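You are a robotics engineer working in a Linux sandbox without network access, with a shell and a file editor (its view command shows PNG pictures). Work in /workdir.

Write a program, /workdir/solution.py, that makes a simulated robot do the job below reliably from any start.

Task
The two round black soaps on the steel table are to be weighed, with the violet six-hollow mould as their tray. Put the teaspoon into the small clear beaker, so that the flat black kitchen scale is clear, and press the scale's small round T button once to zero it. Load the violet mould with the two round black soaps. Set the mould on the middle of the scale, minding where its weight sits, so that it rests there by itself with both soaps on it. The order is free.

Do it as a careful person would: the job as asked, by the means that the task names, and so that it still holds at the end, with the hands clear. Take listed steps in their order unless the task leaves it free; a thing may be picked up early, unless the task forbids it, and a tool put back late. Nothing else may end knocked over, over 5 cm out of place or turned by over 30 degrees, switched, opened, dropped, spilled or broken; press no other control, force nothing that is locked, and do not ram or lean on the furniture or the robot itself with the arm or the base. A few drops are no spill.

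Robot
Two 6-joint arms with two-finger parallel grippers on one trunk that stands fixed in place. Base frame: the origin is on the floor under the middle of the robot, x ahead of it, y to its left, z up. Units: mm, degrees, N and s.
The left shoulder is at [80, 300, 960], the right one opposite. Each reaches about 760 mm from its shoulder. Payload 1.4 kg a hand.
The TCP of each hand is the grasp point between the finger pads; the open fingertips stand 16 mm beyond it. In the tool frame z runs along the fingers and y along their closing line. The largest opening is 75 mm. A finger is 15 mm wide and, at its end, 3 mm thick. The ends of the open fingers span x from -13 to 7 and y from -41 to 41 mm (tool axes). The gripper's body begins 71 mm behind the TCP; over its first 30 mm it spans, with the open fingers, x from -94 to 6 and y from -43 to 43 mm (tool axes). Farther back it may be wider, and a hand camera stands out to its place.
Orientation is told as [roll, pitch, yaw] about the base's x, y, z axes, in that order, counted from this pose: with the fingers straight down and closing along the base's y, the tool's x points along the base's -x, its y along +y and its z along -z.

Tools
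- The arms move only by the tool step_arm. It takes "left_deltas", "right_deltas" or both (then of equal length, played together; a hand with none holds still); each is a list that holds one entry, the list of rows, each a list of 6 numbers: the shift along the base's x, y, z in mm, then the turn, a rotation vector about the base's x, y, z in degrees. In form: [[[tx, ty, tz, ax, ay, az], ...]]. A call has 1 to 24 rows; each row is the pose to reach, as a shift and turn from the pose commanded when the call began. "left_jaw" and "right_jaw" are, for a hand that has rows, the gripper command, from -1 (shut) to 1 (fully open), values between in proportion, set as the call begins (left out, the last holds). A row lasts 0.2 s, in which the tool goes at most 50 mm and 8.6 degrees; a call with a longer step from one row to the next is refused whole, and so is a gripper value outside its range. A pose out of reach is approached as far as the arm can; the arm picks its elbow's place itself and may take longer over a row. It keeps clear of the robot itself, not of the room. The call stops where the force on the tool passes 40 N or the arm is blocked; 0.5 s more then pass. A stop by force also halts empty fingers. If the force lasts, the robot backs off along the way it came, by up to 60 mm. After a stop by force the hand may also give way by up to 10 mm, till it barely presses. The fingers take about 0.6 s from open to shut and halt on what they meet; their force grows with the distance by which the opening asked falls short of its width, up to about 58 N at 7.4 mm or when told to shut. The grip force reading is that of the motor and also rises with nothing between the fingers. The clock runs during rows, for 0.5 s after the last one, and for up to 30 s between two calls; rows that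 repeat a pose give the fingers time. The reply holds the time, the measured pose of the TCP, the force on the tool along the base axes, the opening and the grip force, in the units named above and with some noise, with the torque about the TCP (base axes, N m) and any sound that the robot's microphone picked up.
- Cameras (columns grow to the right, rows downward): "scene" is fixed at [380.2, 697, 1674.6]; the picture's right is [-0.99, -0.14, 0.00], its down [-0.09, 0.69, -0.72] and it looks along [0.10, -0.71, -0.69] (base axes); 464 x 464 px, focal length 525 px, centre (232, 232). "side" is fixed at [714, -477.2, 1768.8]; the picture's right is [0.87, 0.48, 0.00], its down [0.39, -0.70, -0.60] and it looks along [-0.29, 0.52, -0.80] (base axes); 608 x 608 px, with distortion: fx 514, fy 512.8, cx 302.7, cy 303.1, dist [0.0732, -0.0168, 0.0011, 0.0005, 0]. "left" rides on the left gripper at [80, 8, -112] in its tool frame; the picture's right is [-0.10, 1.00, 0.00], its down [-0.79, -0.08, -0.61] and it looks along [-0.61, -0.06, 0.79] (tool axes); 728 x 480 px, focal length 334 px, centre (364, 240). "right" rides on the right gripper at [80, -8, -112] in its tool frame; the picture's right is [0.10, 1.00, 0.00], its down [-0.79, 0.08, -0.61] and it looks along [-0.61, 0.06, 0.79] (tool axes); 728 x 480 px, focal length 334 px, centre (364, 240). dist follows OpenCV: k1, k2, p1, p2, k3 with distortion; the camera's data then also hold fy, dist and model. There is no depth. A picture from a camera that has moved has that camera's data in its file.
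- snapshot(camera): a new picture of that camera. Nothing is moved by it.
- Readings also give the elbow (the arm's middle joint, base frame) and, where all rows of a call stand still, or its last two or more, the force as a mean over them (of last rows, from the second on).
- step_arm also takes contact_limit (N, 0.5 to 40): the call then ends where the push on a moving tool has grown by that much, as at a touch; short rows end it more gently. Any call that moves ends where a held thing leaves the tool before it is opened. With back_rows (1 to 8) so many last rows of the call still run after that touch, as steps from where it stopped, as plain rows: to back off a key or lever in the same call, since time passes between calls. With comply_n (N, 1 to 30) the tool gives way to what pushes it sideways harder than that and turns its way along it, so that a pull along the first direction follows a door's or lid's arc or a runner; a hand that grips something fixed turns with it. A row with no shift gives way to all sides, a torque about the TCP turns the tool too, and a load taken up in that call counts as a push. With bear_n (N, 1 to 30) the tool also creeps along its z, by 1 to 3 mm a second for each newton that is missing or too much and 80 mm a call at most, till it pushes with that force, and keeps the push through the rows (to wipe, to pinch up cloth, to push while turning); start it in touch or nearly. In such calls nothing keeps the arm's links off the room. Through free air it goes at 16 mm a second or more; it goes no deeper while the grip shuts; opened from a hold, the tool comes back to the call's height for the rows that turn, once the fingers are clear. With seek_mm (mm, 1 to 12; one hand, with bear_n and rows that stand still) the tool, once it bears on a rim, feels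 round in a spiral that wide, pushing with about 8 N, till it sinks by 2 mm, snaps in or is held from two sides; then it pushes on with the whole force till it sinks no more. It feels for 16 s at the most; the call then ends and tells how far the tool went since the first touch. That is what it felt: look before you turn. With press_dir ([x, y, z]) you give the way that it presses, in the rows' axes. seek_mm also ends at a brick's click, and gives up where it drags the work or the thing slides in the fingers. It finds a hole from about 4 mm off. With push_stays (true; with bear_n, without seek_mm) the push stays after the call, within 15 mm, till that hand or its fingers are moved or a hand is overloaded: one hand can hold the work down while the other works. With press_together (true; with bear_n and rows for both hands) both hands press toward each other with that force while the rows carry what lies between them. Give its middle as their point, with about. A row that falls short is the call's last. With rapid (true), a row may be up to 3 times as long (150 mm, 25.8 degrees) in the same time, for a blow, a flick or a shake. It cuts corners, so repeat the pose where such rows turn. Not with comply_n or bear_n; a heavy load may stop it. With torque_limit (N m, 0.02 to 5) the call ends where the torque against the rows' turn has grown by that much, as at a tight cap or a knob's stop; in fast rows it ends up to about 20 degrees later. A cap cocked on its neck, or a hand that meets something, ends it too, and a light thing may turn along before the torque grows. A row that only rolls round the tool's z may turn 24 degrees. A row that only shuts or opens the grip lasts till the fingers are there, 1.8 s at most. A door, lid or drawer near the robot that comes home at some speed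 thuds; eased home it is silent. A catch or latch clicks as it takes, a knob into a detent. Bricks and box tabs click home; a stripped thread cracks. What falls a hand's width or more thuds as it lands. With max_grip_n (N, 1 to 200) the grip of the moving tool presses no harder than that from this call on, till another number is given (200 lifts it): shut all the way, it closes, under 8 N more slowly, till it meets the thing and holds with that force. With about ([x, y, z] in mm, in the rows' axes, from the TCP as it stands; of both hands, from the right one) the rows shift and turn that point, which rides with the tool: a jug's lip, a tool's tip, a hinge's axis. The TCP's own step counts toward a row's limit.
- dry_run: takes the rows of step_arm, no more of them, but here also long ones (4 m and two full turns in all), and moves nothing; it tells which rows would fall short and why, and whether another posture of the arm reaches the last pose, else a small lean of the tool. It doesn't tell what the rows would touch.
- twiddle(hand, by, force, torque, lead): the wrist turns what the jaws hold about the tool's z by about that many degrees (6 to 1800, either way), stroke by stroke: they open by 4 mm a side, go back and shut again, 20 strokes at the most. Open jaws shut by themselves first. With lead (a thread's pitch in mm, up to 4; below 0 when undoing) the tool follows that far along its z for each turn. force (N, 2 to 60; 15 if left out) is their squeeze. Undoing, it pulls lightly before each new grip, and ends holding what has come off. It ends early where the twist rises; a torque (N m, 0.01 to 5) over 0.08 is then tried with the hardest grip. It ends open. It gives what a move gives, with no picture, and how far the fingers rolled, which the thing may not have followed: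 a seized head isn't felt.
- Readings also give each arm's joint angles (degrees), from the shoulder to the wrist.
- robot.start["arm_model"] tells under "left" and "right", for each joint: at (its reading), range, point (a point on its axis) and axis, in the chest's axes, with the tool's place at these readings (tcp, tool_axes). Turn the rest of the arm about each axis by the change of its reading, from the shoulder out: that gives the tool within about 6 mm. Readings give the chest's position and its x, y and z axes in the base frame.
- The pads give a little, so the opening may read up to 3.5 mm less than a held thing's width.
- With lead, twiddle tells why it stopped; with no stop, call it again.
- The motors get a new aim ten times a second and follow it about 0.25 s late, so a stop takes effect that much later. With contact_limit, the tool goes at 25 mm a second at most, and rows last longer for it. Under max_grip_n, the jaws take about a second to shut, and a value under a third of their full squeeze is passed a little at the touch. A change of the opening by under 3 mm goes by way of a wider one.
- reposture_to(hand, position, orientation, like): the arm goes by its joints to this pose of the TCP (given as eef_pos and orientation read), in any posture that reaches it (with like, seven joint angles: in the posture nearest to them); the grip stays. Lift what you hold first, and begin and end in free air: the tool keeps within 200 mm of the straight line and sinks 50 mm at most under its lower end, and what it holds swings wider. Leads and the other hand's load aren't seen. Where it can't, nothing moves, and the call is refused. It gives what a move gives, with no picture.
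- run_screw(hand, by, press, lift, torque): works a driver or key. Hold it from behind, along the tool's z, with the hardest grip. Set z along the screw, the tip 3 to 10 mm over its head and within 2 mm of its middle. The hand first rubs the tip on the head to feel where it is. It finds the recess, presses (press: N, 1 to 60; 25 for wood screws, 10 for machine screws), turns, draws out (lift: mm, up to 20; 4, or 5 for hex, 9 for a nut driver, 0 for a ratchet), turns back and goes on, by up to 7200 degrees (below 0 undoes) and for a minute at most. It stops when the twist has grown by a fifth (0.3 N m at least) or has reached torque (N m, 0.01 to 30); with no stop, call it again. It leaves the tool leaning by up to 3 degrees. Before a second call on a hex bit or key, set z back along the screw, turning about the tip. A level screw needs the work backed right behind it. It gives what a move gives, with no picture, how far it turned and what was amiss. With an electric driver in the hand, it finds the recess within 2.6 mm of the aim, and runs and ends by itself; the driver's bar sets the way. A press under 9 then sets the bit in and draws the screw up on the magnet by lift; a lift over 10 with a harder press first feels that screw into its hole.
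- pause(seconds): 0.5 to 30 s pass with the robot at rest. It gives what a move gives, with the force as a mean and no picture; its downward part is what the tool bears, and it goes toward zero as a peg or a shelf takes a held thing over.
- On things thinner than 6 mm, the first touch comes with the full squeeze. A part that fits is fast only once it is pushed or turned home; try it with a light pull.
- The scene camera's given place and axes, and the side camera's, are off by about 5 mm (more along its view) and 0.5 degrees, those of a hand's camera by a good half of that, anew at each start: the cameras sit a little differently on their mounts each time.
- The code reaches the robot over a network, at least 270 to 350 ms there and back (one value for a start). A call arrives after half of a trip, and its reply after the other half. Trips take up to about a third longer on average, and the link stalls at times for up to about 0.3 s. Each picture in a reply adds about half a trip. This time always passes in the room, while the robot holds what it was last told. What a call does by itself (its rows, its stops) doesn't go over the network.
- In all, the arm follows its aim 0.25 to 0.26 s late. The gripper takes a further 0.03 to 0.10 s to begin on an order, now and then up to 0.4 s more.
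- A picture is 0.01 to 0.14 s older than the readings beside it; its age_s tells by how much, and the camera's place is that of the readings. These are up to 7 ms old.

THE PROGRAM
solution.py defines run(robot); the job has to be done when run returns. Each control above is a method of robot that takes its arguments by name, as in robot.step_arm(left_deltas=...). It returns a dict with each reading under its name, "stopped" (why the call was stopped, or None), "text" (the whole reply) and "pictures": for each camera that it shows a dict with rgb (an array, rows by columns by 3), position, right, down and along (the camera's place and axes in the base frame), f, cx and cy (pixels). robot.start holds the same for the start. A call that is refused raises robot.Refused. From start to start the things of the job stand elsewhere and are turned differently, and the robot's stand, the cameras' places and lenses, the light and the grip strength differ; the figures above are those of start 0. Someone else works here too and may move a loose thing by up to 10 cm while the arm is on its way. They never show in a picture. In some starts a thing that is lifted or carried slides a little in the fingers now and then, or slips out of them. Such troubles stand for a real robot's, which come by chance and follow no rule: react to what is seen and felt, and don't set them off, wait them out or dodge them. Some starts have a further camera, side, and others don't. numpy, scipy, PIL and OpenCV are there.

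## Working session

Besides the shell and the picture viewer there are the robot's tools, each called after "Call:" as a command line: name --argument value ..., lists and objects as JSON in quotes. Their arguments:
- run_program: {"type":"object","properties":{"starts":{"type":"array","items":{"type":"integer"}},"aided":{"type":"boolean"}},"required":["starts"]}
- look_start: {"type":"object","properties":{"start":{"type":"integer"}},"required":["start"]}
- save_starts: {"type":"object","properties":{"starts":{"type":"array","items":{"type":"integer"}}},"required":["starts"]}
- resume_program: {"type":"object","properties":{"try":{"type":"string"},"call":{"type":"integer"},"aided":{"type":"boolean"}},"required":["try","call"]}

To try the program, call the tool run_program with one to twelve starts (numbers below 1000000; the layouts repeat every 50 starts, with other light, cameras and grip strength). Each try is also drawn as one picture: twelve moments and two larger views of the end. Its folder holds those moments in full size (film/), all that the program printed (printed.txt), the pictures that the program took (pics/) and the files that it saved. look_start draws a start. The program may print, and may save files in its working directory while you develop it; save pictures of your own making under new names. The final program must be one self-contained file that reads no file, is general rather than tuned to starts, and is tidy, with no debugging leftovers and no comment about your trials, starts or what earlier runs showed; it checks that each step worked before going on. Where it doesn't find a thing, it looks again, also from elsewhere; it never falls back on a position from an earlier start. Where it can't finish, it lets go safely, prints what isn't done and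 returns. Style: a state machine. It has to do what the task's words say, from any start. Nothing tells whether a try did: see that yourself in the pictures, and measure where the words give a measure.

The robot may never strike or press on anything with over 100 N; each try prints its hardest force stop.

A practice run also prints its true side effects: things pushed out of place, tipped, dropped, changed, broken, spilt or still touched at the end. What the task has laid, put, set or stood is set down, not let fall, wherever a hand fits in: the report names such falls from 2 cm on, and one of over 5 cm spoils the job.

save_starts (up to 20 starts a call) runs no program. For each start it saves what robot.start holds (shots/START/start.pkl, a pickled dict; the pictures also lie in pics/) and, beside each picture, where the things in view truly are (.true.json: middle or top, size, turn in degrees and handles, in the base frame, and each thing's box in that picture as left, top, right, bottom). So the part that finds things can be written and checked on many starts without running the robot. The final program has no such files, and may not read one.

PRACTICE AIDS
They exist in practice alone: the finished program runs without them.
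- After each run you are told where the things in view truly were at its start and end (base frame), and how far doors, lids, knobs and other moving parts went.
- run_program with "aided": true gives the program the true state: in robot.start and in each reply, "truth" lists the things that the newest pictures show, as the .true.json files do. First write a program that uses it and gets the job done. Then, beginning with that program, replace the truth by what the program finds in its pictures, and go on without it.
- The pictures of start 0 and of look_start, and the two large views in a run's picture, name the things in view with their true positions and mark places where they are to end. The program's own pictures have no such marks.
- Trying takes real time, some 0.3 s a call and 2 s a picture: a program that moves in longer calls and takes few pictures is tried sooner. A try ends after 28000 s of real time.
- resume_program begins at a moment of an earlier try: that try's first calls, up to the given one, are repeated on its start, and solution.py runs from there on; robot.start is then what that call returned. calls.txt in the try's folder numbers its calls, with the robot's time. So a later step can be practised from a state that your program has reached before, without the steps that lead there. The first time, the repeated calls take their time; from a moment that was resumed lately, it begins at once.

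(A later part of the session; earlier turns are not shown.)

```bash
cd /workdir; cat src/g_job.py
```

```text
# ---------------------------------------------------------------- moving, looking, taking and setting down

class Worker:
    """The skills that the job is made of."""

    def __init__(self, robot):
        self.world = World(robot)
        self.arms = list(self.world.arms.values())

    def other(self, arm):
        return self.arms[1 - self.arms.index(arm)]

    def balls(self, arm, width=0.0):
        balls = whole_hand(max(arm.width, width))
        return np.vstack([balls, moved_balls(arm.held.frame, body_balls(arm.held.name))]) if arm.held else balls

    def travel(self, arm, goal, opening=75):
        jaw = {} if arm.held else {"jaw": opening}
        arm.go(route(arm, goal, self.world.room(), self.balls(arm, *jaw.values()), 25 if arm.held else 38), **jaw)
        self.check_hold(arm)

    def lift_off(self, arm):
        T = arm.true_pose()
        arm.go(arm.joints_for(np.array([arm.raised(T, height) for height in (12, 24, 36, HOVER)])))

    def park(self, arm):
        if not arm.parked:
            side = np.sign(arm.chain.base[1])
            self.travel(arm, pose([290, 340 * side, TABLE + 160], hand_turn(10 * side, 12)))
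            arm.parked = True

    def turn_to(self, arm, point, swing, distance):
        self.travel(arm, viewpoint(arm, point, self.world.room(), self.balls(arm, 75), swing, distance))

    def calibrate(self, arm):
        """Learn from a picture of the mould where this hand truly is."""
        world = self.world
        for swing in (0, 25, -25):
            self.park(self.other(arm))
            mould = world.place("mould")[:3, 3]
            self.turn_to(arm, mould + [0, 0.2 * (arm.chain.base[1] - mould[1]), 20], swing, 300)
            view = world.picture(arm.hand)
            if world.spot("mould") and world.track(view, "mould", coarse=True):
                return
        raise Setback(f"the {arm.hand} hand does not see the mould")

    def lookouts(self, name):
        """Where to look for a thing: where it was, where the fixed cameras suggest, then all over the table."""
        world, places = self.world, []
        if name in world.belief.part or name == "spoon":
            last = world.place(name if name in world.belief.part else "scale")[:3, 3]
            yield from ((last, 0), (last, -25 * np.sign(last[1])))
        for view in world.overview(fresh=name in world.belief.part):
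            places += world.candidates(view, name, *WORK_AREA)[:1]
        yield from ((T[:3, 3], 0) for _, T in sorted(places, key=lambda match: -match[0]))
        yield from ((np.array([x, y, TABLE]), 0) for y in (380, 220, 60, -100, -260, -420) for x in (480, 640))

    def find(self, name):
        """Look at a thing from close by."""
        world = self.world
        for point, swing in self.lookouts(name):
            arm = min(self.arms, key=lambda arm: np.linalg.norm(point - arm.chain.base))
            self.park(self.other(arm))
            self.turn_to(arm, point + SIZES[kind_of(name)][3] / 2 * Z, swing, 290)
            view, seen = world.look(arm.hand)
            if name in seen or world.search(view, name, point, (170, 170)):
                return view
        raise Setback(f"the {name} is not to be seen")

    def refresh(self, *names):
        """Make sure that these things are still where they were."""
        seen = set().union(*(self.world.check(view) for view in self.world.overview()))
        for name in names:
            if name not in seen:
                self.find(name)

    def confirm(self, arm, name):
        """Make sure with the hand's camera that a thing is where it was, give or take a nudge."""
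        view, seen = self.world.look(arm.hand)
        if name not in seen:
            self.world.belief.loosen(name, [5, 5, 4 * (name not in SOAPS)])
            if not self.world.track(view, name, reach=24):
                raise Setback(f"the {name} is not where it was", name)

    def check_hold(self, arm):
        if arm.held:
            name = arm.held.name
            narrowest, widest = HANDLING[kind_of(name)].widths
            if not narrowest <= arm.width <= widest:
                raise Setback(f"the {name} is not held well ({arm.width:.1f} mm)", name)

    def take(self, arm, name, grip, hold=None):
        """Come over a thing, make sure of its place, go down and shut the fingers."""
        world, how = self.world, HANDLING[kind_of(name)]
        self.travel(arm, arm.raised(world.place(name) @ grip, HOVER), how.opening)
        self.confirm(arm, name)
        close = max(how.near, 60 - (grip @ arm.mount)[2, 3])
        arm.settle(arm.raised(world.place(name) @ grip, close), within=2.5)
        self.confirm(arm, name)
        goal = world.place(name) @ grip
        arm.settle(world.place(name) @ shifted(grip, how.near * Z))
        if name == "spoon":
            for depth in (2, 6):
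                arm.move(shifted(goal, -depth * Z), 5, touching=True)
        else:
            arm.move(goal, 8)
            arm.move(goal, 8, touching=True)
        miss = twist_between(arm.true_pose(), goal)
        if abs(miss[2]) > 6:
            raise Setback(f"the fingers do not get down round the {name}", name)
        arm.set_jaw(0, max_grip_n=how.squeeze)
        hold = grip if hold is None else hold
        hold = nudged(hold, np.r_[0, 0, -miss[2] * (name != "spoon"), 0, 0, 0])
        arm.held = Hold(name, inverse(hold), goal @ inverse(hold))
        world.known.discard(name)
        self.check_hold(arm)
        arm.load = (how.weight, arm.held.frame[:3, 3])

    def carry(self, arm, goal, clearance, checked=True):
        """Bring the held thing over the goal, level and no higher than it has to be."""
        begin, end, room = arm.true_pose(), goal @ inverse(arm.held.frame), self.world.room()
        begin = pose(begin[:3, 3], (arm.held.origin @ inverse(arm.held.frame))[:3, :3])
        way = twist_between(begin, end) * [1, 1, 0, 1, 1, 1]
        line = np.array([nudged(begin, way * share) for share in np.linspace(0, 1, 25)])
        for lift in max(end[2, 3] - begin[2, 3], 0) + np.arange(1, 140, 4):
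            if room.gap(shifted(line, (lift + 2) * Z), self.balls(arm)).min() > 0:
                break
        for T, speed in ((line[0], 8), (line[-1], 11)):
            arm.move(shifted(T, (lift + clearance) * Z), speed)
            if checked:
                self.check_hold(arm)

    def set_down(self, arm, goal):
        """Lower the held thing till it stands at the goal, let go and lift the hand off."""
        name, target = arm.held.name, goal @ inverse(arm.held.frame)
        arm.move(shifted(target, max(arm.true_pose()[2, 3] - target[2, 3], 12) * Z), 8)
        arm.move(shifted(target, -1 * Z), 4, touching=True)
        arm.load = NO_LOAD
        arm.move(shifted(target, -2 * Z), 4, touching=True)
        self.let_go(arm, HANDLING[kind_of(name)].opening)
        self.world.put(name, goal)
        self.lift_off(arm)

    def put_back(self, arm):
        """Set the held thing down where it was taken. False if it has fallen out of the fingers."""
        name, frame, origin = arm.held
        strayed = length(twist_between(arm.true_pose() @ frame, origin))
        if "left the tool" in str(arm.reply["stopped"]) or arm.width < 0.3:
            self.let_go(arm, HANDLING[kind_of(name)].opening)
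            self.world.put(name, arm.true_pose() @ frame, 12.0)
            self.world.fallen.add(name)
            return False
        if strayed > 40:
            if name == "spoon":
                arm.go(route(arm, arm.raised(origin @ inverse(frame), 20), self.world.room(), self.balls(arm), 20))
            else:
                self.carry(arm, origin, 15, checked=False)
        self.set_down(arm, origin)
        return True

    def let_go(self, arm, opening):
        arm.held, arm.load = None, NO_LOAD
        arm.set_jaw(opening)


# ---------------------------------------------------------------- the job

class Job(Worker):
    """The state machine. A state does one step, checks it and gives the next state."""

    def __init__(self, robot):
        super().__init__(robot)
        self.surveyed = self.zeroed = False
        self.shifts, self.setback = 0, None

    def rise(self):
        for arm in self.arms:
            arm.move(pose(arm.reading[:3, 3] * [1, 1, 0] + (TABLE + 125) * Z, hand_turn(0, 12)), 30)
        return self.survey

    def survey(self):
        world = self.world
        for arm in self.arms:
            self.park(arm)
        if not world.spot("mould"):
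            self.find("mould")
        for arm, names in zip(self.arms, (("scale", "beaker", "spoon"), SOAPS)):
            self.calibrate(arm)
            for name in names:
                self.find(name)
        self.surveyed = True
        return self.choose

    def loose_soaps(self):
        return [name for name in SOAPS if not self.world.on_mould(name)]

    def off_middle(self):
        world = self.world
        return np.linalg.norm(apply(inverse(world.place("scale")), world.place("mould")[:3, 3])[:2] - PAN[:2])

    def choose(self):
        if not self.surveyed:
            return self.survey
        if not self.world.spoon_in_beaker:
            return self.make_room
        if not self.zeroed:
            return self.zero_scale
        if self.loose_soaps():
            return self.load_soap
        return self.set_mould if self.off_middle() > 12 else self.inspect

    def make_room(self):
        """A beaker that stands where the mould will overhang the scale is set a little aside."""
        world = self.world
        goal, crowding = plan_mould(world, beaker_stays=False)[2:]
        if crowding < 8 or self.shifts:
            return self.clear_scale
        goal = shifted(world.place("beaker"), world.place("scale")[:3, 1] * min(crowding + 4, 38))
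        arm, grip = plan_beaker(world, goal)
        self.park(self.other(arm))
        self.take(arm, "beaker", grip)
        self.shifts += 1
        self.carry(arm, goal, 10)
        self.set_down(arm, goal)
        self.find("beaker")
        return self.clear_scale

    def clear_scale(self):
        """Take the spoon, and either turn it on the scale for a better grip or bring it to the beaker."""
        world = self.world
        arm, grip, hold, spot = plan_spoon(world)
        for each in self.arms:
            self.park(each)
        world.overview()
        self.take(arm, "spoon", grip, hold)
        arm.move(arm.raised(arm.true_pose(), 25), 10)
        self.check_hold(arm)
        if spot is None:
            if arm.width < 4.3:
                raise Setback("the spoon has rolled in the fingers")
            return self.insert_spoon
        self.travel(arm, shifted(spot @ hold, 25 * Z))
        world.look(arm.hand)
        self.set_down(arm, spot)
        return self.clear_scale

    def insert_spoon(self):
        world = self.world
        arm = next(arm for arm in self.arms if arm.held)
        above, inside = plan_insertion(world, arm)
        self.travel(arm, above)
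        if not any(world.track(view, "beaker") for view in world.overview()):
            was = world.place("beaker")
            self.find("beaker")
            if length(twist_between(was, world.place("beaker")) * [1, 1, 1, 0, 0, 0]) > 8:
                return self.insert_spoon
            self.park(self.other(arm))
            above, inside = plan_insertion(world, arm)
            self.travel(arm, above)
        arm.settle(above, 10, within=2.5)
        self.check_hold(arm)
        arm.move(inside, 12)
        arm.move(inside, 12, touching=True)
        self.check_hold(arm)
        self.let_go(arm, 32)
        world.spoon_in_beaker = True
        arm.move(shifted(inside, 25 * Z - 55 * inside[:3, 2]), 12)
        self.park(arm)
        world.overview()
        self.find("beaker")
        return self.choose

    def zero_scale(self):
        world = self.world
        self.refresh("scale", "beaker")
        arm, touch = plan_button(world)
        self.park(self.other(arm))
        self.travel(arm, arm.raised(world.place("scale") @ touch, HOVER), 40)
        self.confirm(arm, "scale")
        arm.settle(shifted(world.place("scale") @ touch, 20 * Z), within=2.5)
        self.confirm(arm, "scale")
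        arm.set_jaw(0, max_grip_n=15)
        touch = world.place("scale") @ touch
        for depth in (11, 18):
            arm.settle(shifted(touch, 8 * Z))
            stroke = [8 - (8 + depth) * share for share in (0.3, 0.65, 1, 1, 1, 0.5, 0, -0.6)]
            arm.follow(arm.joints_for(shifted(touch, np.array(stroke)[:, None] * Z)), touching=True)
            self.zeroed = "click" in arm.reply["text"]
            if self.zeroed:
                break
        self.lift_off(arm)
        world.belief.loosen("scale", [2, 2, 1])
        if not self.zeroed:
            raise Setback("the T button did not click", "scale")
        return self.choose

    def load_soap(self):
        world = self.world
        self.refresh("mould", *SOAPS)
        loose = self.loose_soaps()
        if not loose:
            return self.choose
        name = max(loose, key=lambda name: world.place(name)[0, 3])
        arm, grip, goal = plan_soap(world, name, soap_spot(world, name))
        on_mould = inverse(world.place("mould")) @ goal
        self.park(self.other(arm))
        self.take(arm, name, grip)
        self.carry(arm, goal, 18)
        self.confirm(arm, "mould")
        self.set_down(arm, world.place("mould") @ on_mould)
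        world.belief.loosen("mould", [1.5, 1.5, 1])
        self.confirm(arm, name)
        return self.choose

    def set_mould(self):
        world = self.world
        self.refresh(*THINGS[:-1])
        if self.loose_soaps():
            return self.choose
        arm, grip, goal, _ = plan_mould(world)
        on_scale = inverse(world.place("scale")) @ goal
        self.park(self.other(arm))
        self.take(arm, "mould", grip)
        riders = {name: inverse(arm.held.origin) @ world.place(name) for name in SOAPS}
        world.known -= set(SOAPS)
        weights = [HANDLING["mould"].weight] + [HANDLING["soap"].weight] * 2
        middle = np.average([10 * Z] + [T[:3, 3] + 12 * Z for T in riders.values()], 0, weights)
        arm.load = (sum(weights), apply(arm.held.frame, middle))
        self.carry(arm, goal, 26)
        self.refresh()
        goal = world.place("scale") @ on_scale
        self.set_down(arm, goal)
        for name, T in riders.items():
            world.put(name, goal @ T)
        return self.inspect

    def inspect(self):
        world = self.world
        world.belief.loosen("scale", [2, 2, 1])
        for name in ("mould", "scale", *SOAPS, "beaker"):
            self.find(name)
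        for arm in self.arms:
            self.park(arm)
        step = self.choose()
        return None if step == self.inspect else step

    def recover(self):
        """Put back what is held, draw the hands back and look again at what is in doubt."""
        doubted = list(getattr(self.setback, "doubted", ()))
        for arm in self.arms:
            if arm.held:
                doubted.append(arm.held.name)
                if not self.put_back(arm):
                    doubted = ["mould", "scale", *SOAPS, *doubted]
            if arm.true_pose()[2, 3] < TABLE + 90:
                self.lift_off(arm)
        for arm in self.arms:
            self.park(arm)
        self.refresh(*(name for name in THINGS if name in doubted))
        return self.choose

    def run(self):
        state, tries = self.rise, Counter()
        while state and tries[state.__name__] < 8:
            tries[state.__name__] += state != self.choose
            try:
                state = state()
            except (Setback, self.world.robot.Refused) as setback:
                print(f"{state.__name__}: {setback}")
                state, self.setback = self.recover, setback
        print("done" if state is None else "not done")


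def run(robot):
    Job(robot).run()
```

```bash
cd /workdir; cat src/e_world.py src/f_plans.py
```

```text
# ---------------------------------------------------------------- the world as it is believed to be

TABLE = 900.0
WORK_AREA = (np.array([590.0, 20, TABLE]), (220, 540))
Hold = namedtuple("Hold", "name frame origin")


class World:
    """Both arms, the cameras and the things whose places are known."""

    def __init__(self, robot):
        self.robot, self.belief = robot, Belief()
        self.belief.set("table", TABLE, [2.0])
        self.arms = {hand: Arm(robot, self.belief, hand) for hand in HANDS}
        self.fixed = {camera: None for camera in robot.start["pictures"] if camera not in HANDS}
        self.known, self.fallen, self.spoon_in_beaker = set(), set(), False
        for hand, arm in self.arms.items():
            View(hand, robot.start["pictures"][hand], self.belief, arm).fit_fingers()

    def place(self, name):
        return place_of(self.belief, name)

    def height(self, name):
        return self.belief.get(name)[3]

    def put(self, name, T, sigma=4.0):
        """Believe a thing to rest at about this place and heading, level or propped up on another."""
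        yaw, kind = heading(T[:3, 0]), kind_of(name)
        foot = footprint(kind) @ spin(2, yaw).T
        ground = self.ground(T[:3, 3] + foot, name)
        rests = np.tile([ground[0], 0, 0], (5, 1))
        if np.ptp(ground) > 0:
            planes = np.c_[np.ones(len(foot)), np.radians(foot[:, :2])]
            middles = 0.2 * np.array([0 * X, X, -X, Y, -Y]) * SIZES[kind][:3] @ spin(2, yaw).T
            rests = np.array([linprog([1, *np.radians(middle[:2])], -planes, -ground, bounds=(None, None)).x
                              for middle in middles])
        doubt = 0.5 * np.ptp(rests, axis=0) + 0.3 * np.abs(rests[0, 1:]).max() + [0.4, 0.01, 0.01]
        turned = sigma if len(KINDS[kind].yaws) > 1 else 0.01
        self.belief.set(name, [*T[:2, 3], yaw, *rests[0]], [sigma, sigma, turned, *doubt])
        self.known.add(name)

    def over(self, name, points):
        """How far outside a thing's footprint the points lie; below 0 inside."""
        return gap_to(SIZES[kind_of(name)], apply(inverse(self.place(name)), points) * [1, 1, 0] - 999 * Z)

    def ground(self, points, name):
        """The height over the table at which a thing would rest at these points."""
        height = np.zeros(np.shape(points)[:-1])
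        for support in {"scale": (), "beaker": (), "mould": ("scale",)}.get(name, ("scale", "mould")):
            if support in self.known:
                top = self.height(support) + SIZES[support][3]
                height = np.where(self.over(support, points) < 0, top, height)
        return height

    def room(self, *skip):
        """What a hand has to keep clear of. Till the tall beaker is found, it may stand anywhere."""
        solids = [(self.place(name), SIZES["filled beaker" if name == "beaker" and self.spoon_in_beaker
                                           else kind_of(name)]) for name in sorted(self.known - set(skip))]
        unseen = "beaker" not in self.known and "beaker" not in skip and not any(a.held for a in self.arms.values())
        return Room(self.belief.get("table")[0] + (SIZES["beaker"][3] if unseen else 0), solids)

    def picture(self, camera):
        """A new picture, with the robot and what it holds masked out."""
        view = View(camera, self.robot.snapshot(camera=camera)["pictures"][camera], self.belief, self.arms.get(camera))
        for arm in self.arms.values():
            if arm is view.arm:
                view.hide_fingers()
            else:
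                joints = np.c_[arm.chain.skeleton(arm.q), [55, 55, 45, 45]]
                links = [beads(a, b, 8) for a, b in zip(joints, joints[1:])]
                view.hide_balls(np.vstack(links + [moved_balls(arm.true_pose(), whole_hand(arm.width))]))
            if arm.held:
                view.hide(view.project(apply(arm.true_pose() @ arm.held.frame, body_balls(arm.held.name)[:, :3])))
        return view

    def track(self, view, name, **options):
        """Whether a thing shows where it is believed to be. If so, the belief learns from it."""
        frame, eye = self.place(name), view.camera()[:3, 3]
        in_front, outline = self.room(name, "beaker", "spoon"), []
        for edges in KINDS[kind_of(name)].outline(apply(inverse(frame), eye)):
            points = apply(frame, edges.points)
            rays = points[:, None] + unit(eye - points)[:, None] * np.arange(6, 200, 8)[:, None]
            outline.append(edges.only(in_front.distance(rays).min(1) > 0))
        if view.fit_thing(name, outline, needed=KINDS[kind_of(name)].share, **options):
            return True
        return self.on_mould(name) and self.covered(view, name, frame[None, :3, 3])[0] > 0.85

    def on_mould(self, name):
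        return name in SOAPS and "mould" in self.known and self.over("mould", self.place(name)[:3, 3]) < -22

    def covered(self, view, name, spots):
        """How much of the mould's violet is hidden where a soap would hide it at each of these spots."""
        mould, eye = self.place("mould"), view.camera()[:3, 3]
        points = spots[:, None] + np.vstack([ring(10 * Z, radius)[:-1:8] for radius in (9, 20)])
        rays = points - eye
        behind = eye + rays * ((apply(mould, 30 * Z) - eye) @ mould[:3, 2] / (rays @ mould[:3, 2]))[..., None]
        pixels = view.project(points)
        usable = view.sees(pixels) & (self.over("mould", behind) < -3)
        for other in self.known & set(SOAPS) - {name}:
            middle = self.place(other)[:3, 3] + 12 * Z
            usable &= np.linalg.norm(np.cross(unit(rays), middle - eye), axis=-1) > 38
        black = usable & (view.sample(view.feature("violet"), pixels) < 1.1)
        return black.sum(1) / np.maximum(usable.sum(1), 12)

    def search_hollows(self, view, name):
        """Look for a soap that has sunk askew into the mould."""
        spots = apply(self.place("mould"), np.stack(combinations(np.arange(-60, 61, 4), np.arange(-100, 101, 4), 30), 1))
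        shares = self.covered(view, name, spots)
        if shares.max() > 0.9:
            near = np.linalg.norm(spots - spots[shares.argmax()], axis=1) < 40
            self.put(name, pose(spots[near & (shares > 0.9)].mean(0)))
        return name in self.known

    def allowed(self, name, points, height):
        """Whether a thing can stand at these points, this high over the table."""
        free = np.abs(self.ground(points, name) - height) < 3
        props = {"scale" if name == "mould" else "mould"} if name in self.fallen else set()
        for other in self.known - {name, "spoon"} - props:
            if -3 < height - self.height(other) < SIZES[kind_of(other)][3] - 3:
                free &= self.over(other, points) > min(SIZES[kind_of(name)][:2]) - 14
        return free

    def candidates(self, view, name, centre, reach):
        """The best matches of a thing in a picture, each as (score, pose).

        The area is searched in tiles, over each of which the line of sight changes little."""
        kind, found = KINDS[kind_of(name)], []
        if name in self.fallen:
            kind = kind._replace(mark=None)
        tiles = np.ceil(np.multiply(reach, 3.5) / np.linalg.norm(view.camera()[:3, 3] - centre)).astype(int)
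        half = np.divide(reach, tiles)
        sample = np.stack(combinations(*np.linspace(-half, half, 12).T, [0]), 1)
        for index in np.ndindex(*tiles):
            middle = np.r_[centre[:2] + (2 * np.array(index) + 1 - tiles) * half, TABLE]
            for height in np.unique(self.ground(middle + sample, name).round()):
                grid, scores = view.scores(kind, middle + height * Z, half + 4)
                best = np.where(self.allowed(name, grid, height), scores.max(0), -1)
                i, j = np.unravel_index(best.argmax(), best.shape)
                found.append((best[i, j], pose(grid[i, j], spin(2, kind.yaws[scores[:, i, j].argmax()]))))
        return sorted(found, key=lambda match: -match[0])

    def search(self, view, name, centre, reach):
        """Look for a thing anew in a part of the picture."""
        self.known.discard(name)
        for score, T in self.candidates(view, name, centre, reach)[:3]:
            if score > KINDS[kind_of(name)].score:
                self.put(name, T, 10.0)
                if self.track(view, name, reach=10 if view.arm else 5):
                    return True
                self.known.discard(name)
        return name in SOAPS and name in self.fallen and "mould" in self.known and self.search_hollows(view, name)

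    def overview(self, fresh=True):
        """The pictures of the fixed cameras."""
        if fresh:
            self.fixed = {camera: self.picture(camera) for camera in self.fixed}
        return list(self.fixed.values())

    def spot(self, name):
        """Whether a fixed camera shows a thing, where it was or elsewhere."""
        views = self.overview()
        if name in self.known and any([self.track(view, name) for view in views]):
            return True
        return any(self.search(view, name, *WORK_AREA) for view in views)

    def check(self, view):
        """The known things that a picture shows in their places."""
        return {name for name in THINGS if name in self.known and self.track(view, name)}

    def look(self, camera):
        view = self.picture(camera)
        return view, self.check(view)


# ---------------------------------------------------------------- plans
# A grip is the hand's pose in the frame of the thing that it takes.

Handling = namedtuple("Handling", "opening squeeze widths near weight")
HANDLING = {"spoon": Handling(22, 30, (0.6, 11), 10, 0.25), "soap": Handling(75, 30, (58, 68), 27, 0.9),
            "mould": Handling(56, 200, (12, 27), 27, 1.2), "beaker": Handling(26, 15, (0.5, 9), 25, 0.8)}
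HOVER = 50


def spoon_grips():
    """Grips with the fingertips on the ground, and what each costs in firmness.

    Fingers that lean to the side roll the flat handle. Such grips take the neck and serve only to turn the spoon."""
    along, flip, pitch, lean = np.hstack([combinations([-30, -40], [0, 180], np.arange(-20, 56, 5), [-5, 0, 5]),
                                          combinations(0, [0, 180], np.arange(-20, 51, 10), np.arange(-30, 31, 10))])
    grips = pinch(along[:, None] * X, spin(0, lean) @ hand_turn(flip, pitch), [0, 0, 12])
    lowest = apply(grips, fingertip_balls(9)[:, :3])[..., 2].min(1) - 1.5
    costs = np.where(along < 0, (lean / 3) ** 2, 2 + (lean / 9) ** 2) + (np.maximum(np.abs(pitch) - 35, 0) / 6) ** 2
    return shifted(grips, -lowest[:, None] * Z), costs + (along < -35), along < 0


def spoon_drops(beaker):
    """Poses of the spoon, bowl down, over the beaker and standing in it, and what each costs."""
    toward, lean, roll = combinations(np.arange(0, 360, 45), [0, 10, 20], np.arange(0, 360, 15))
    toward, lean, roll = (v[(lean > 0) | (toward == 0)] for v in (toward, lean, roll))
    R = spin(2, toward) @ spin(1, 90 - lean) @ spin(0, roll)
    inside = pinch(beaker + (7 + 40 * np.cos(np.radians(lean)))[:, None] * Z, R, [30, 0, 8])
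    return pinch(beaker + 142 * Z, R, [48, 0, 8]), inside, (lean / 10) ** 2


def insertion_costs(world, arm, grips):
    above, inside, cost = spoon_drops(world.place("beaker")[:3, 3])
    return cost + strain(arm, world.room("spoon"), whole_hand(26), above @ grips[:, None], inside @ grips[:, None])


def plan_insertion(world, arm):
    """The poses of the hand that holds the spoon: over the beaker, and with the spoon standing in it."""
    hold = inverse(arm.held.frame)
    costs = insertion_costs(world, arm, hold[None])[0]
    if not np.isfinite(costs.min()):
        raise Setback("the beaker is out of reach with this grip")
    return [T[costs.argmin()] @ hold for T in spoon_drops(world.place("beaker")[:3, 3])[:2]]


def plan_spoon(world):
    """The arm, how it takes the spoon, how it then holds it, and where it lays it down again.

    The last is None if that hold gets it into the beaker. Fingers that close askew turn the spoon."""
    grips, firmness, on_handle = spoon_grips()
    skew = np.array([0, -15, 15, -30, 30])
    turned = pose(-35 * X) @ pose(R=spin(2, skew)) @ pose(35 * X)
    x, y, yaw = combinations(np.arange(-60, 61, 30), np.arange(-50, 51, 25), np.arange(0, 360, 15))
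    spots = pose(np.c_[x, y, 0 * x + 18], spin(2, yaw))
    spine = apply(spots, np.linspace([-66, 0, 0], [58, 0, 0], 7))
    safe = (gap_to(SIZES["scale"], spine - 999 * Z) < -8) & (np.linalg.norm(spine - BUTTON, axis=-1) > 32)
    spots = world.place("scale") @ spots[safe.all(1)]
    arms, room = list(world.arms.values()), world.room("spoon")

    def lying(places):
        poses = places[:, None] @ grips
        return np.stack([strain(arm, room, hand_balls(24), poses, shifted(poses, 25 * Z)) for arm in arms], 1)

    finish = np.full((len(arms), len(grips)), np.inf)
    finish[:, on_handle] = [insertion_costs(world, arm, grips[on_handle]).min(1) for arm in arms]
    onward = finish
    on_spots = lying(spots)
    for _ in range(3):
        relaid = 14 + on_spots + (on_spots + firmness + onward).min((1, 2))[:, None, None]
        onward = np.minimum(finish, relaid.min(0))
    total = lying(world.place("spoon") @ turned) + firmness + onward + (skew[:, None, None] / 5) ** 2
    if not np.isfinite(total.min()):
        raise Setback("no hand can get the spoon into the beaker from where it lies")
    k, a, g = np.unravel_index(total.argmin(), total.shape)
    spot = None if finish[a, g] <= onward[a, g] else spots[relaid[:, a, g].argmin()]
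    return arms[a], turned[k] @ grips[g], grips[g], spot


def soap_spot(world, name):
    """Where on the mould a soap goes: on its middle rib, beside the other one and in balance with it."""
    mould = world.place("mould") @ facing_robot(world.place("mould"))
    other = SOAPS[1 - SOAPS.index(name)]
    there = apply(inverse(mould), world.place(other)[:3, 3])
    if not world.on_mould(other):
        there = np.array([10, np.copysign(39.5, there[1]), 30])
    spots = np.linspace([10, -79, 30], [10, 79, 30], 17)
    crowding = np.maximum(77 - np.linalg.norm((spots - there)[:, :2], axis=1), 0)
    off_crossing = np.abs(np.abs(spots[:, 1]) - 39.5)
    return apply(mould, spots[(10 * crowding + 0.4 * np.abs(spots[:, 1] + there[1]) + off_crossing).argmin()])


def plan_soap(world, name, spot):
    """The arm, its grip and the soap's pose on the spot."""
    turned, tilt = np.meshgrid(np.arange(-75, 76, 5), np.arange(15, 61, 5))
    room, frame, best = world.room(name), world.place(name), (np.inf,)
    for arm in world.arms.values():
        ends = [pinch(16.5 * Z, hand_turn(heading(point - arm.chain.base) + turned, tilt), [-2, 0, 8])
                for point in (frame[:3, 3], spot)]
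        ends = [frame @ pose(R=spin(2, -heading(frame[:3, 0]))) @ ends[0], shifted(ends[1], spot)]
        take, leave = (strain(arm, room, whole_hand(75), T, shifted(T, HOVER * Z)) + np.abs(turned) / 30 for T in ends)
        costs = take.min(1) + leave.min(1) + np.abs(tilt[:, 0] - 28) / 8
        k = costs.argmin()
        if costs[k] < best[0]:
            grip = inverse(frame) @ ends[0][k, take[k].argmin()]
            best = costs[k], arm, grip, ends[1][k, leave[k].argmin()] @ inverse(grip)
    if not np.isfinite(best[0]):
        raise Setback(f"no hand can bring {name} to the mould")
    return best[1:]


def facing_robot(mould):
    """The turn of the mould's frame, none or half, after which its x points away from the robot."""
    return pose(R=spin(2, 0 if mould[0, 0] > 0 else 180))


def plan_mould(world, beaker_stays=True):
    """The arm, its grip on a wall between two hollows and the mould's pose on the pan."""
    mould, scale = world.place("mould"), world.place("scale")
    wall, tilt = combinations([-39.5, 39.5], np.arange(40, 61, 5))
    grips = facing_robot(mould) @ pose(np.c_[0 * wall - 46.5, wall, 0 * wall + 25], hand_turn(0, tilt))
    aside, yaw = combinations(np.arange(0, -31, -3), np.arange(0, 51, 5))
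    goals = scale @ pose(PAN + np.c_[0 * aside - 2, aside, 0 * aside], spin(2, yaw)) @ facing_robot(mould)
    cost = np.abs(aside) * 0.7 + np.abs(yaw - 10) / 10 + np.abs(tilt - 48)[:, None] / 5
    crowding = 12 + SIZES["beaker"][0] - np.array([
        gap_to(SIZES["mould"], apply(inverse(goal), world.place("beaker")[:3, 3]) - 999 * Z) for goal in goals])
    cost = cost + np.maximum(crowding, 0) * (1.5 if beaker_stays else 0.2) + 99 * (crowding > 12) * beaker_stays
    room, best = world.room("mould", "spoon", *([] if beaker_stays else ["beaker", *SOAPS])), (np.inf,)
    take, leave, balls = mould @ grips, goals @ grips[:, None], whole_hand(56)
    for arm in world.arms.values():
        costs = cost + strain(arm, room, balls, take, shifted(take, HOVER * Z))[:, None]
        costs += strain(arm, room, balls, leave, shifted(leave, 25 * Z))
        g, k = np.unravel_index(costs.argmin(), costs.shape)
        if costs[g, k] < best[0]:
            best = costs[g, k], arm, grips[g], goals[k], crowding[k]
    if not np.isfinite(best[0]):
        raise Setback("no hand can bring the mould to the scale")
    return best[1:]


def plan_beaker(world, goal):
    """The arm and its grip on the rim with which the beaker can be set at the goal."""
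    side, turned, tilt = combinations([-1, 1], np.arange(-60, 61, 10), np.arange(10, 46, 5))
    frame, best = world.place("beaker"), (np.inf,)
    for arm in world.arms.values():
        toward = heading(frame[:3, 3] - arm.chain.base) - heading(frame[:3, 0]) + turned
        grips = pinch(spin(2, toward) @ Y * 33.5 * side[:, None] + 84 * Z, hand_turn(toward, tilt), [-2, 0, 8])
        costs = np.abs(turned) / 30 + tilt / 8 + strain(
            arm, world.room("beaker"), whole_hand(26), frame @ grips, shifted(frame @ grips, HOVER * Z), goal @ grips)
        if costs.min() < best[0]:
            best = costs.min(), arm, grips[costs.argmin()]
    if not np.isfinite(best[0]):
        raise Setback("no hand can shift the beaker")
    return best[1:]


def plan_button(world):
    """The arm, and the pose in the scale's frame in which its shut fingertips touch the T button."""
    turned, tilt = combinations(np.arange(-45, 46, 15), np.arange(10, 51, 5))
    scale, best = world.place("scale"), (np.inf,)
    for arm in world.arms.values():
        toward = heading(apply(scale, BUTTON) - arm.chain.base) - heading(scale[:3, 0]) + turned
        touches = pinch(BUTTON, hand_turn(toward, tilt), [5, 0, 16])
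        T = scale @ touches
        costs = np.abs(turned) / 30 + tilt / 5 + strain(arm, world.room(), hand_balls(0), T, shifted(T, HOVER * Z))
        if costs.min() < best[0]:
            best = costs.min(), arm, touches[costs.argmin()]
    if not np.isfinite(best[0]):
        raise Setback("no hand reaches the T button")
    return best[1:]
```

```bash
cd /workdir; cat src/b_view.py
```

```text
# ---------------------------------------------------------------- pictures

FINGER_OUTER = np.array([[7.1, 19.6, -44.5], [7.1, 13.3, -29.5], [7.1, 6.9, -14.5], [7.1, 5.0, -4.5],
                         [7.1, 3.3, 5.5], [7.1, 2.0, 12.5]])
FINGER_INNER = np.array([[-32.0, 0, -21.5], [-24.4, 0, -9.5], [-18.1, 0, 0.5], [-11.0, 0, 8.5], [-6.5, 0, 13.5]])
FINGER_REST = np.array([[7.1, 0, 16], [-6, 0, 16], [7.1, 0, -60], [7.1, 27, -58], [-60, 0, -40]])


def finger_points(points, width, side):
    return (points + [0, width / 2, 0]) * [1, side, 1]


class Edges:
    """Points on a thing's edges. Across each, a feature of the picture falls along the normal
    (a step) or peaks (a ridge). The real edge may lie off them by slack."""

    def __init__(self, points, tangents, normals, feature, ridge=False, weight=1.0, slack=0.0):
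        self.points, self.tangents, self.normals = points, unit(tangents), normals
        self.feature, self.ridge, self.weight, self.slack = feature, ridge, weight, slack

    @classmethod
    def chain(cls, corners, normal, feature, step=4.0, **options):
        """Along a polyline; without a normal, the feature falls to the right of a level line."""
        corners = np.asarray(corners, float)
        along = np.r_[0, np.cumsum(np.linalg.norm(np.diff(corners, axis=0), axis=1))]
        count = max(int(along[-1] / step), 2)
        at = (np.arange(count) + 0.5) * along[-1] / count
        place = lambda s: np.stack([np.interp(s, along, corners[:, k]) for k in range(3)], 1)
        tangents = unit(place(at + step / 4) - place(at - step / 4))
        normals = np.cross(tangents, Z) if normal is None else np.tile(normal, (count, 1))
        return cls(place(at), tangents, normals, feature, **options)

    def only(self, chosen):
        return Edges(self.points[chosen], self.tangents[chosen], self.normals[chosen],
                     self.feature, self.ridge, self.weight, self.slack)


def ring(centre, radius, first=0.0, last=360.0):
    a = np.radians(np.linspace(first, last, 97))
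    return np.asarray(centre, float) + radius * np.stack([np.cos(a), np.sin(a), 0 * a], 1)


def rounded_box(centre, half_x, half_y, radius):
    corners = [ring(np.add(centre, [sx * (half_x - radius), sy * (half_y - radius), 0]), radius, 90 * k, 90 * k + 90)
               for k, (sx, sy) in enumerate(((1, 1), (-1, 1), (-1, -1), (1, -1)))]
    return np.vstack(corners + [corners[0][:1]])


class View:
    """A picture with its camera, whose true pose is a function of the belief."""

    def __init__(self, name, picture, belief, arm=None):
        self.name, self.belief, self.arm = name, belief, arm
        self.rgb = np.asarray(picture["rgb"])[..., :3].astype(np.float32)
        left, _, right = np.linalg.svd(np.array([picture[k] for k in ("right", "down", "along")], float).T)
        self.given = pose(picture["position"], left @ right)
        self.focal = np.array([picture["f"], picture.get("fy", picture["f"])], float)
        self.centre = np.array([picture["cx"], picture["cy"]], float) - 0.5
        self.distortion = picture.get("dist")
        self.features = {}
        self.free = np.ones(self.rgb.shape[:2], np.uint8)
        if arm is None:
            self.errors = [name]
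            if name not in belief.part:
                belief.set(name, 0, [5, 5, 10, 0.5, 0.5, 0.5])
        else:
            if arm.mount is None:
                arm.mount = inverse(arm.reading) @ self.given
            self.q = arm.chain.joints(self.given @ inverse(arm.mount))
            self.width = arm.width
            self.errors = arm.errors + [name + " mount"]

    def on_hand(self, x=None):
        return nudged(self.arm.mount, self.belief.get(self.name + " mount", x))

    def camera(self, x=None):
        if self.arm is None:
            return self.given @ nudged(np.eye(4), self.belief.get(self.name, x))
        return self.arm.true_pose(self.q, x) @ self.on_hand(x)

    def project(self, points, camera=None):
        camera = self.camera() if camera is None else camera
        d = (points - camera[:3, 3]) @ camera[:3, :3]
        uv = np.where(d[..., 2:] > 5, d[..., :2] / np.maximum(d[..., 2:], 5), 9.0)
        if self.distortion is not None:
            k1, k2, p1, p2, k3 = self.distortion
            u, v = uv[..., 0], uv[..., 1]
            r = np.minimum(u * u + v * v, 1.5)
            gain = 1 + r * (k1 + r * (k2 + r * k3))
            uv = np.stack([u * gain + 2 * p1 * u * v + p2 * (r + 2 * u * u),
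                           v * gain + 2 * p2 * u * v + p1 * (r + 2 * v * v)], -1)
        return uv * self.focal + self.centre

    def hide(self, pixels, border=5):
        hull = cv2.convexHull(np.clip(pixels, -3000, 3000).astype(np.int32))
        cv2.fillConvexPoly(self.free, hull, 0)
        cv2.polylines(self.free, [hull], True, 0, 2 * border)

    def hide_balls(self, balls):
        camera = self.camera()
        depths = (balls[:, :3] - camera[:3, 3]) @ camera[:3, 2]
        for (u, v), depth, radius in zip(self.project(balls[:, :3], camera), depths, balls[:, 3]):
            if depth > 60:
                cv2.circle(self.free, (int(u), int(v)), int((radius + 6) * self.focal[0] / depth), 0, -1)

    def hide_fingers(self):
        for side in (-1, 1):
            points = finger_points(np.vstack([FINGER_OUTER, FINGER_INNER, FINGER_REST]), self.width, side)
            self.hide(self.project(points, self.on_hand()))
        rail = np.array([[x, y, -45] for x in (-92, -120) for y in (-80, 80)] + [[7, -75, -60], [7, 75, -60]])
        self.free[int(self.project(rail, self.on_hand())[:, 1].min()):] = 0

    def sees(self, pixels):
        return self.sample(self.free, pixels, 0) > 0.99

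    @staticmethod
    def sample(image, pixels, outside=np.nan):
        return map_coordinates(image, [pixels[..., 1], pixels[..., 0]], np.float32, 1, cval=outside)

    def feature(self, name):
        """A number for each pixel, scaled so that a clear edge steps by about 1. 'dark' is 'light' negated."""
        if name not in self.features:
            r, g, b = cv2.split(cv2.GaussianBlur(self.rgb, (0, 0), 0.8))
            self.features[name] = {
                "violet": lambda: (np.minimum(r, b) - 0.7 * g) / 40,
                "light": lambda: np.log((r + g + b) / 3 + 25),
                "dark": lambda: -np.log((r + g + b) / 3 + 25),
                "black": lambda: -np.log(np.minimum((r + g + b) / 3 + 4 * np.maximum(np.minimum(r, b) - g - 6, 0), 170) + 25),
                "orange": lambda: (r - b - 0.25 * r - 12) / 25,
                "green": lambda: np.maximum(g - (r + b) / 2, -12) / 16,
            }[name]()
        return self.features[name]

    def across(self, edges, camera):
        """Where the edge points show, and the edges' normals there."""
        at = self.project(edges.points, camera)
        tangent = unit(self.project(edges.points + 0.3 * edges.tangents, camera) - at)
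        normal = tangent[:, ::-1] * [1, -1]
        outward = self.project(edges.points + 0.3 * edges.normals, camera) - at
        return at, normal * np.where((outward * normal).sum(1) < 0, -1, 1)[:, None]

    def measure(self, edges, camera, reach):
        """For each edge point: its slope over the camera's twist, the offset to the picture's edge, its strength."""
        at, normal = self.across(edges, camera)
        s = np.arange(-reach - 3, reach + 3.01, 0.5)
        pixels = at[:, None] + s[:, None] * normal[:, None]
        profile = np.where(self.sees(pixels), self.sample(self.feature(edges.feature), pixels), np.nan)
        if edges.ridge:
            response = profile[:, 6:-6] - np.maximum(profile[:, :-12], profile[:, 12:])
        else:
            response = profile[:, 4:-8] - profile[:, 8:-4]
        s = s[6:-6]
        visible = np.isfinite(response[:, len(s) // 2])
        response = np.nan_to_num(response)
        k = np.clip((np.sqrt(np.maximum(response, 0)) * np.exp(-0.4 * (s / reach) ** 2)).argmax(1), 1, len(s) - 2)
        a, b, c = (response[np.arange(len(k)), k + j] for j in (-1, 0, 1))
        offset = s[k] + 0.5 * np.clip(0.5 * (a - c) / np.minimum(a - 2 * b + c, -1e-6), -1, 1)
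        ray = edges.points - camera[:3, 3]
        d = ray @ camera[:3, :3]
        depth = np.maximum(d[:, 2:], 5)
        pull = normal * self.focal / depth
        pull = np.c_[pull, -(pull * d[:, :2] / depth).sum(1)] @ camera[:3, :3].T
        return (-np.c_[pull, np.radians(np.cross(ray, pull))], offset, np.where(visible, b, np.nan),
                edges.slack * self.focal[0] / depth[:, 0])

    def shift_to_match(self, outline, camera, reach=72):
        """Coarse search for a camera that is off by some degrees. Gives the twist to try first."""
        best, fields = (-np.inf, None), {}
        for name in {edges.feature for edges in outline}:
            smooth = cv2.GaussianBlur(self.feature(name), (0, 0), 3)
            slopes = np.stack([cv2.Sobel(smooth, cv2.CV_32F, 1, 0), cv2.Sobel(smooth, cv2.CV_32F, 0, 1)]) / 8
            slopes *= self.free / (np.hypot(*slopes) + 0.04)
            fields[name] = np.pad(slopes, ((0, 0), (reach, reach), (reach, reach)))
        for roll in (-6, -3, 0, 3, 6):
            for ahead in (-12, 0, 12):
                twist = np.r_[camera[:3, 2] * ahead, camera[:3, 2] * roll]
                score, spots = np.zeros((reach + 1, reach + 1), np.float32), []
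                for edges in outline:
                    at, normal = self.across(edges, nudged(camera, twist))
                    inside = ((at > 0) & (at < np.array(self.free.shape[::-1]) - 1)).all(1)
                    spots.append(at[inside])
                    for (u, v), n in zip(at[inside].astype(int), normal[inside] * edges.weight):
                        patch = fields[edges.feature][:, v:v + 2 * reach + 1:2, u:u + 2 * reach + 1:2]
                        score -= n[0] * patch[0] + n[1] * patch[1]
                if score.max() > best[0] and score.max() > 0:
                    shift = 2.0 * np.array(np.unravel_index(score.argmax(), score.shape))[::-1] - reach
                    was = np.vstack(spots).mean(0)
                    rays = unit(np.c_[(np.array([was + shift, was]) - self.centre) / self.focal, [1, 1]])
                    best = score.max(), twist + np.r_[0, 0, 0, camera[:3, :3] @ np.degrees(np.cross(*rays))]
        return best[1]

    def scores(self, kind, centre, reach):
        """How well a thing matches at each yaw on a level grid of places round the centre."""
        outline_for, yaws, cell, mark = kind.outline, kind.yaws, kind.cell, kind.mark
        camera = self.camera()
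        eye = camera[:3, 3] - centre
        pad = int(max(np.abs(e.points[:, :2]).max() for e in outline_for(eye)) * 1.5 / cell) + 2
        nx, ny = 2 * (np.asarray(reach) / cell).astype(int) + 1
        grid = np.stack(np.meshgrid(np.arange(nx + 2 * pad) - pad - nx // 2, np.arange(ny + 2 * pad) - pad - ny // 2,
                                    [0], indexing="ij"), -1)[:, :, 0] * cell + centre
        blur = max(0.35 * cell * self.focal[0] / np.linalg.norm(eye), 0.3)

        @lru_cache(None)
        def flat(feature, level):
            pixels = self.project(grid + level * Z, camera)
            return (self.sample(cv2.GaussianBlur(self.feature(feature), (0, 0), blur), pixels, 0),
                    cv2.erode(self.sees(pixels).astype(np.uint8), np.ones((5, 5))))

        @lru_cache(None)
        def response(feature, ridge, level, direction):
            image, seen = flat(feature, level)
            across, along = np.tensordot(spin(2, -direction)[:2, :2], np.mgrid[-5:6, -5:6], 1)

            def strip(offset):
                kernel = np.exp(-0.5 * ((across - offset) / 0.6) ** 2 - 0.5 * (along / 1.8) ** 2)
                return cv2.filter2D(image, -1, kernel / kernel.sum())

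            if ridge:
                rise = np.maximum(strip(0) - np.maximum(strip(-3), strip(3)), -0.01)
            else:
                rise = (strip(-1.3) - strip(1.3)) / 5
            return seen * rise / (np.abs(rise) + 0.03)

        total = np.zeros((len(yaws), nx, ny), np.float32)
        for score, R in zip(total, spin(2, yaws)):
            outline = outline_for(eye @ R)
            for edges in outline:
                points, directions = edges.points @ R.T, np.round(heading(edges.normals @ R.T) / 20) % 18 * 20
                cells = np.round(points[:, :2] / cell).astype(int) + pad
                for (i, j), level, direction in zip(cells, 3 * np.round(points[:, 2] / 3), directions):
                    score += edges.weight * response(edges.feature, edges.ridge, level, direction)[i:i + nx, j:j + ny]
            score /= sum(e.weight * len(e.points) for e in outline)
        if mark:
            feature, height, radius = mark
            disc = cv2.getStructuringElement(cv2.MORPH_ELLIPSE, (2 * int(radius / cell) + 1,) * 2)
            total *= 0.5 + 0.5 * np.clip(cv2.dilate(np.multiply(*flat(feature, height)), disc), 0, 1)[pad:-pad, pad:-pad]
        return grid[pad:-pad, pad:-pad], total

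    def fit(self, outline, relative, names, coarse=False, reach=None, needed=0.6, fewest=25):
        """Match an outline to the picture and, if enough of it is there, let the belief learn from it.

        relative(x) is the camera's pose in the outline's frame. Gives the share of edge points found."""
        camera = relative(self.belief.x)
        H = self.belief.slope(relative, names)
        spread = H @ self.belief.P @ H.T + np.diag(np.square([0.25, 0.25, 0.25, 0.04, 0.04, 0.04]))
        twist = self.shift_to_match(outline, camera) if coarse else np.zeros(6)
        if twist is None:
            return 0.0
        reach = reach or (16 if self.arm else 7)
        for width in np.geomspace(reach, 3 if self.arm else 2, 8).round():
            parts = [self.measure(edges, nudged(camera, twist), width) for edges in outline]
            J, offset, strength, slack = (np.concatenate(column) for column in zip(*parts))
            seen = np.isfinite(strength)
            trust = np.clip(np.nan_to_num(strength) / 0.1 - 0.4, 0, 1)
            trust *= np.concatenate([np.full(len(e.points), e.weight) for e in outline])
            weights = trust
            for _ in range(5):
                weights = weights / (max(width / 2, 1.2) ** 2 + (2 * slack) ** 2)
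                information, pull = (J.T * weights) @ J, (J.T * weights) @ offset
                change = np.linalg.solve(information + inverse(spread), pull - inverse(spread) @ twist)
                miss = offset - J @ change
                weights = trust / (1 + (miss / np.hypot(max(width / 3, 0.8), slack)) ** 2) ** 2
            twist = twist_between(camera, nudged(nudged(camera, twist), change))
        found = (np.abs(miss) < np.hypot(1.3, slack)) & (np.nan_to_num(strength) > 0.07)
        share = found.sum() / max(seen.sum(), 1) if found.sum() >= fewest else 0.0
        self.surprise = float(twist @ inverse(spread) @ twist)
        self.last = (outline, nudged(camera, twist), found, seen, miss)
        if share >= needed and self.surprise < 60:
            self.belief.update(H, spread, twist, information)
            return share
        return 0.0

    def fit_fingers(self):
        outline = [Edges.chain(finger_points(points, self.width, side), np.array([0, side * way, 0]), "dark", 2.0)
                   for side in (-1, 1) for points, way in ((FINGER_OUTER, 1), (FINGER_INNER, -1))]
        return self.fit(outline, self.on_hand, [self.name + " mount"], reach=25)

    def fit_thing(self, name, outline, **options):
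        return self.fit(outline, lambda x: inverse(place_of(self.belief, name, x)) @ self.camera(x),
                        self.errors + [name, "table"], **options)


def place_of(belief, name, x=None):
    """A thing's frame: its origin is under its middle, on what it stands on."""
    px, py, yaw, height, rise_x, rise_y = belief.get(name, x)
    return pose([px, py, belief.get("table", x)[0] + height], spin(1, -rise_x) @ spin(0, rise_y) @ spin(2, yaw))
```

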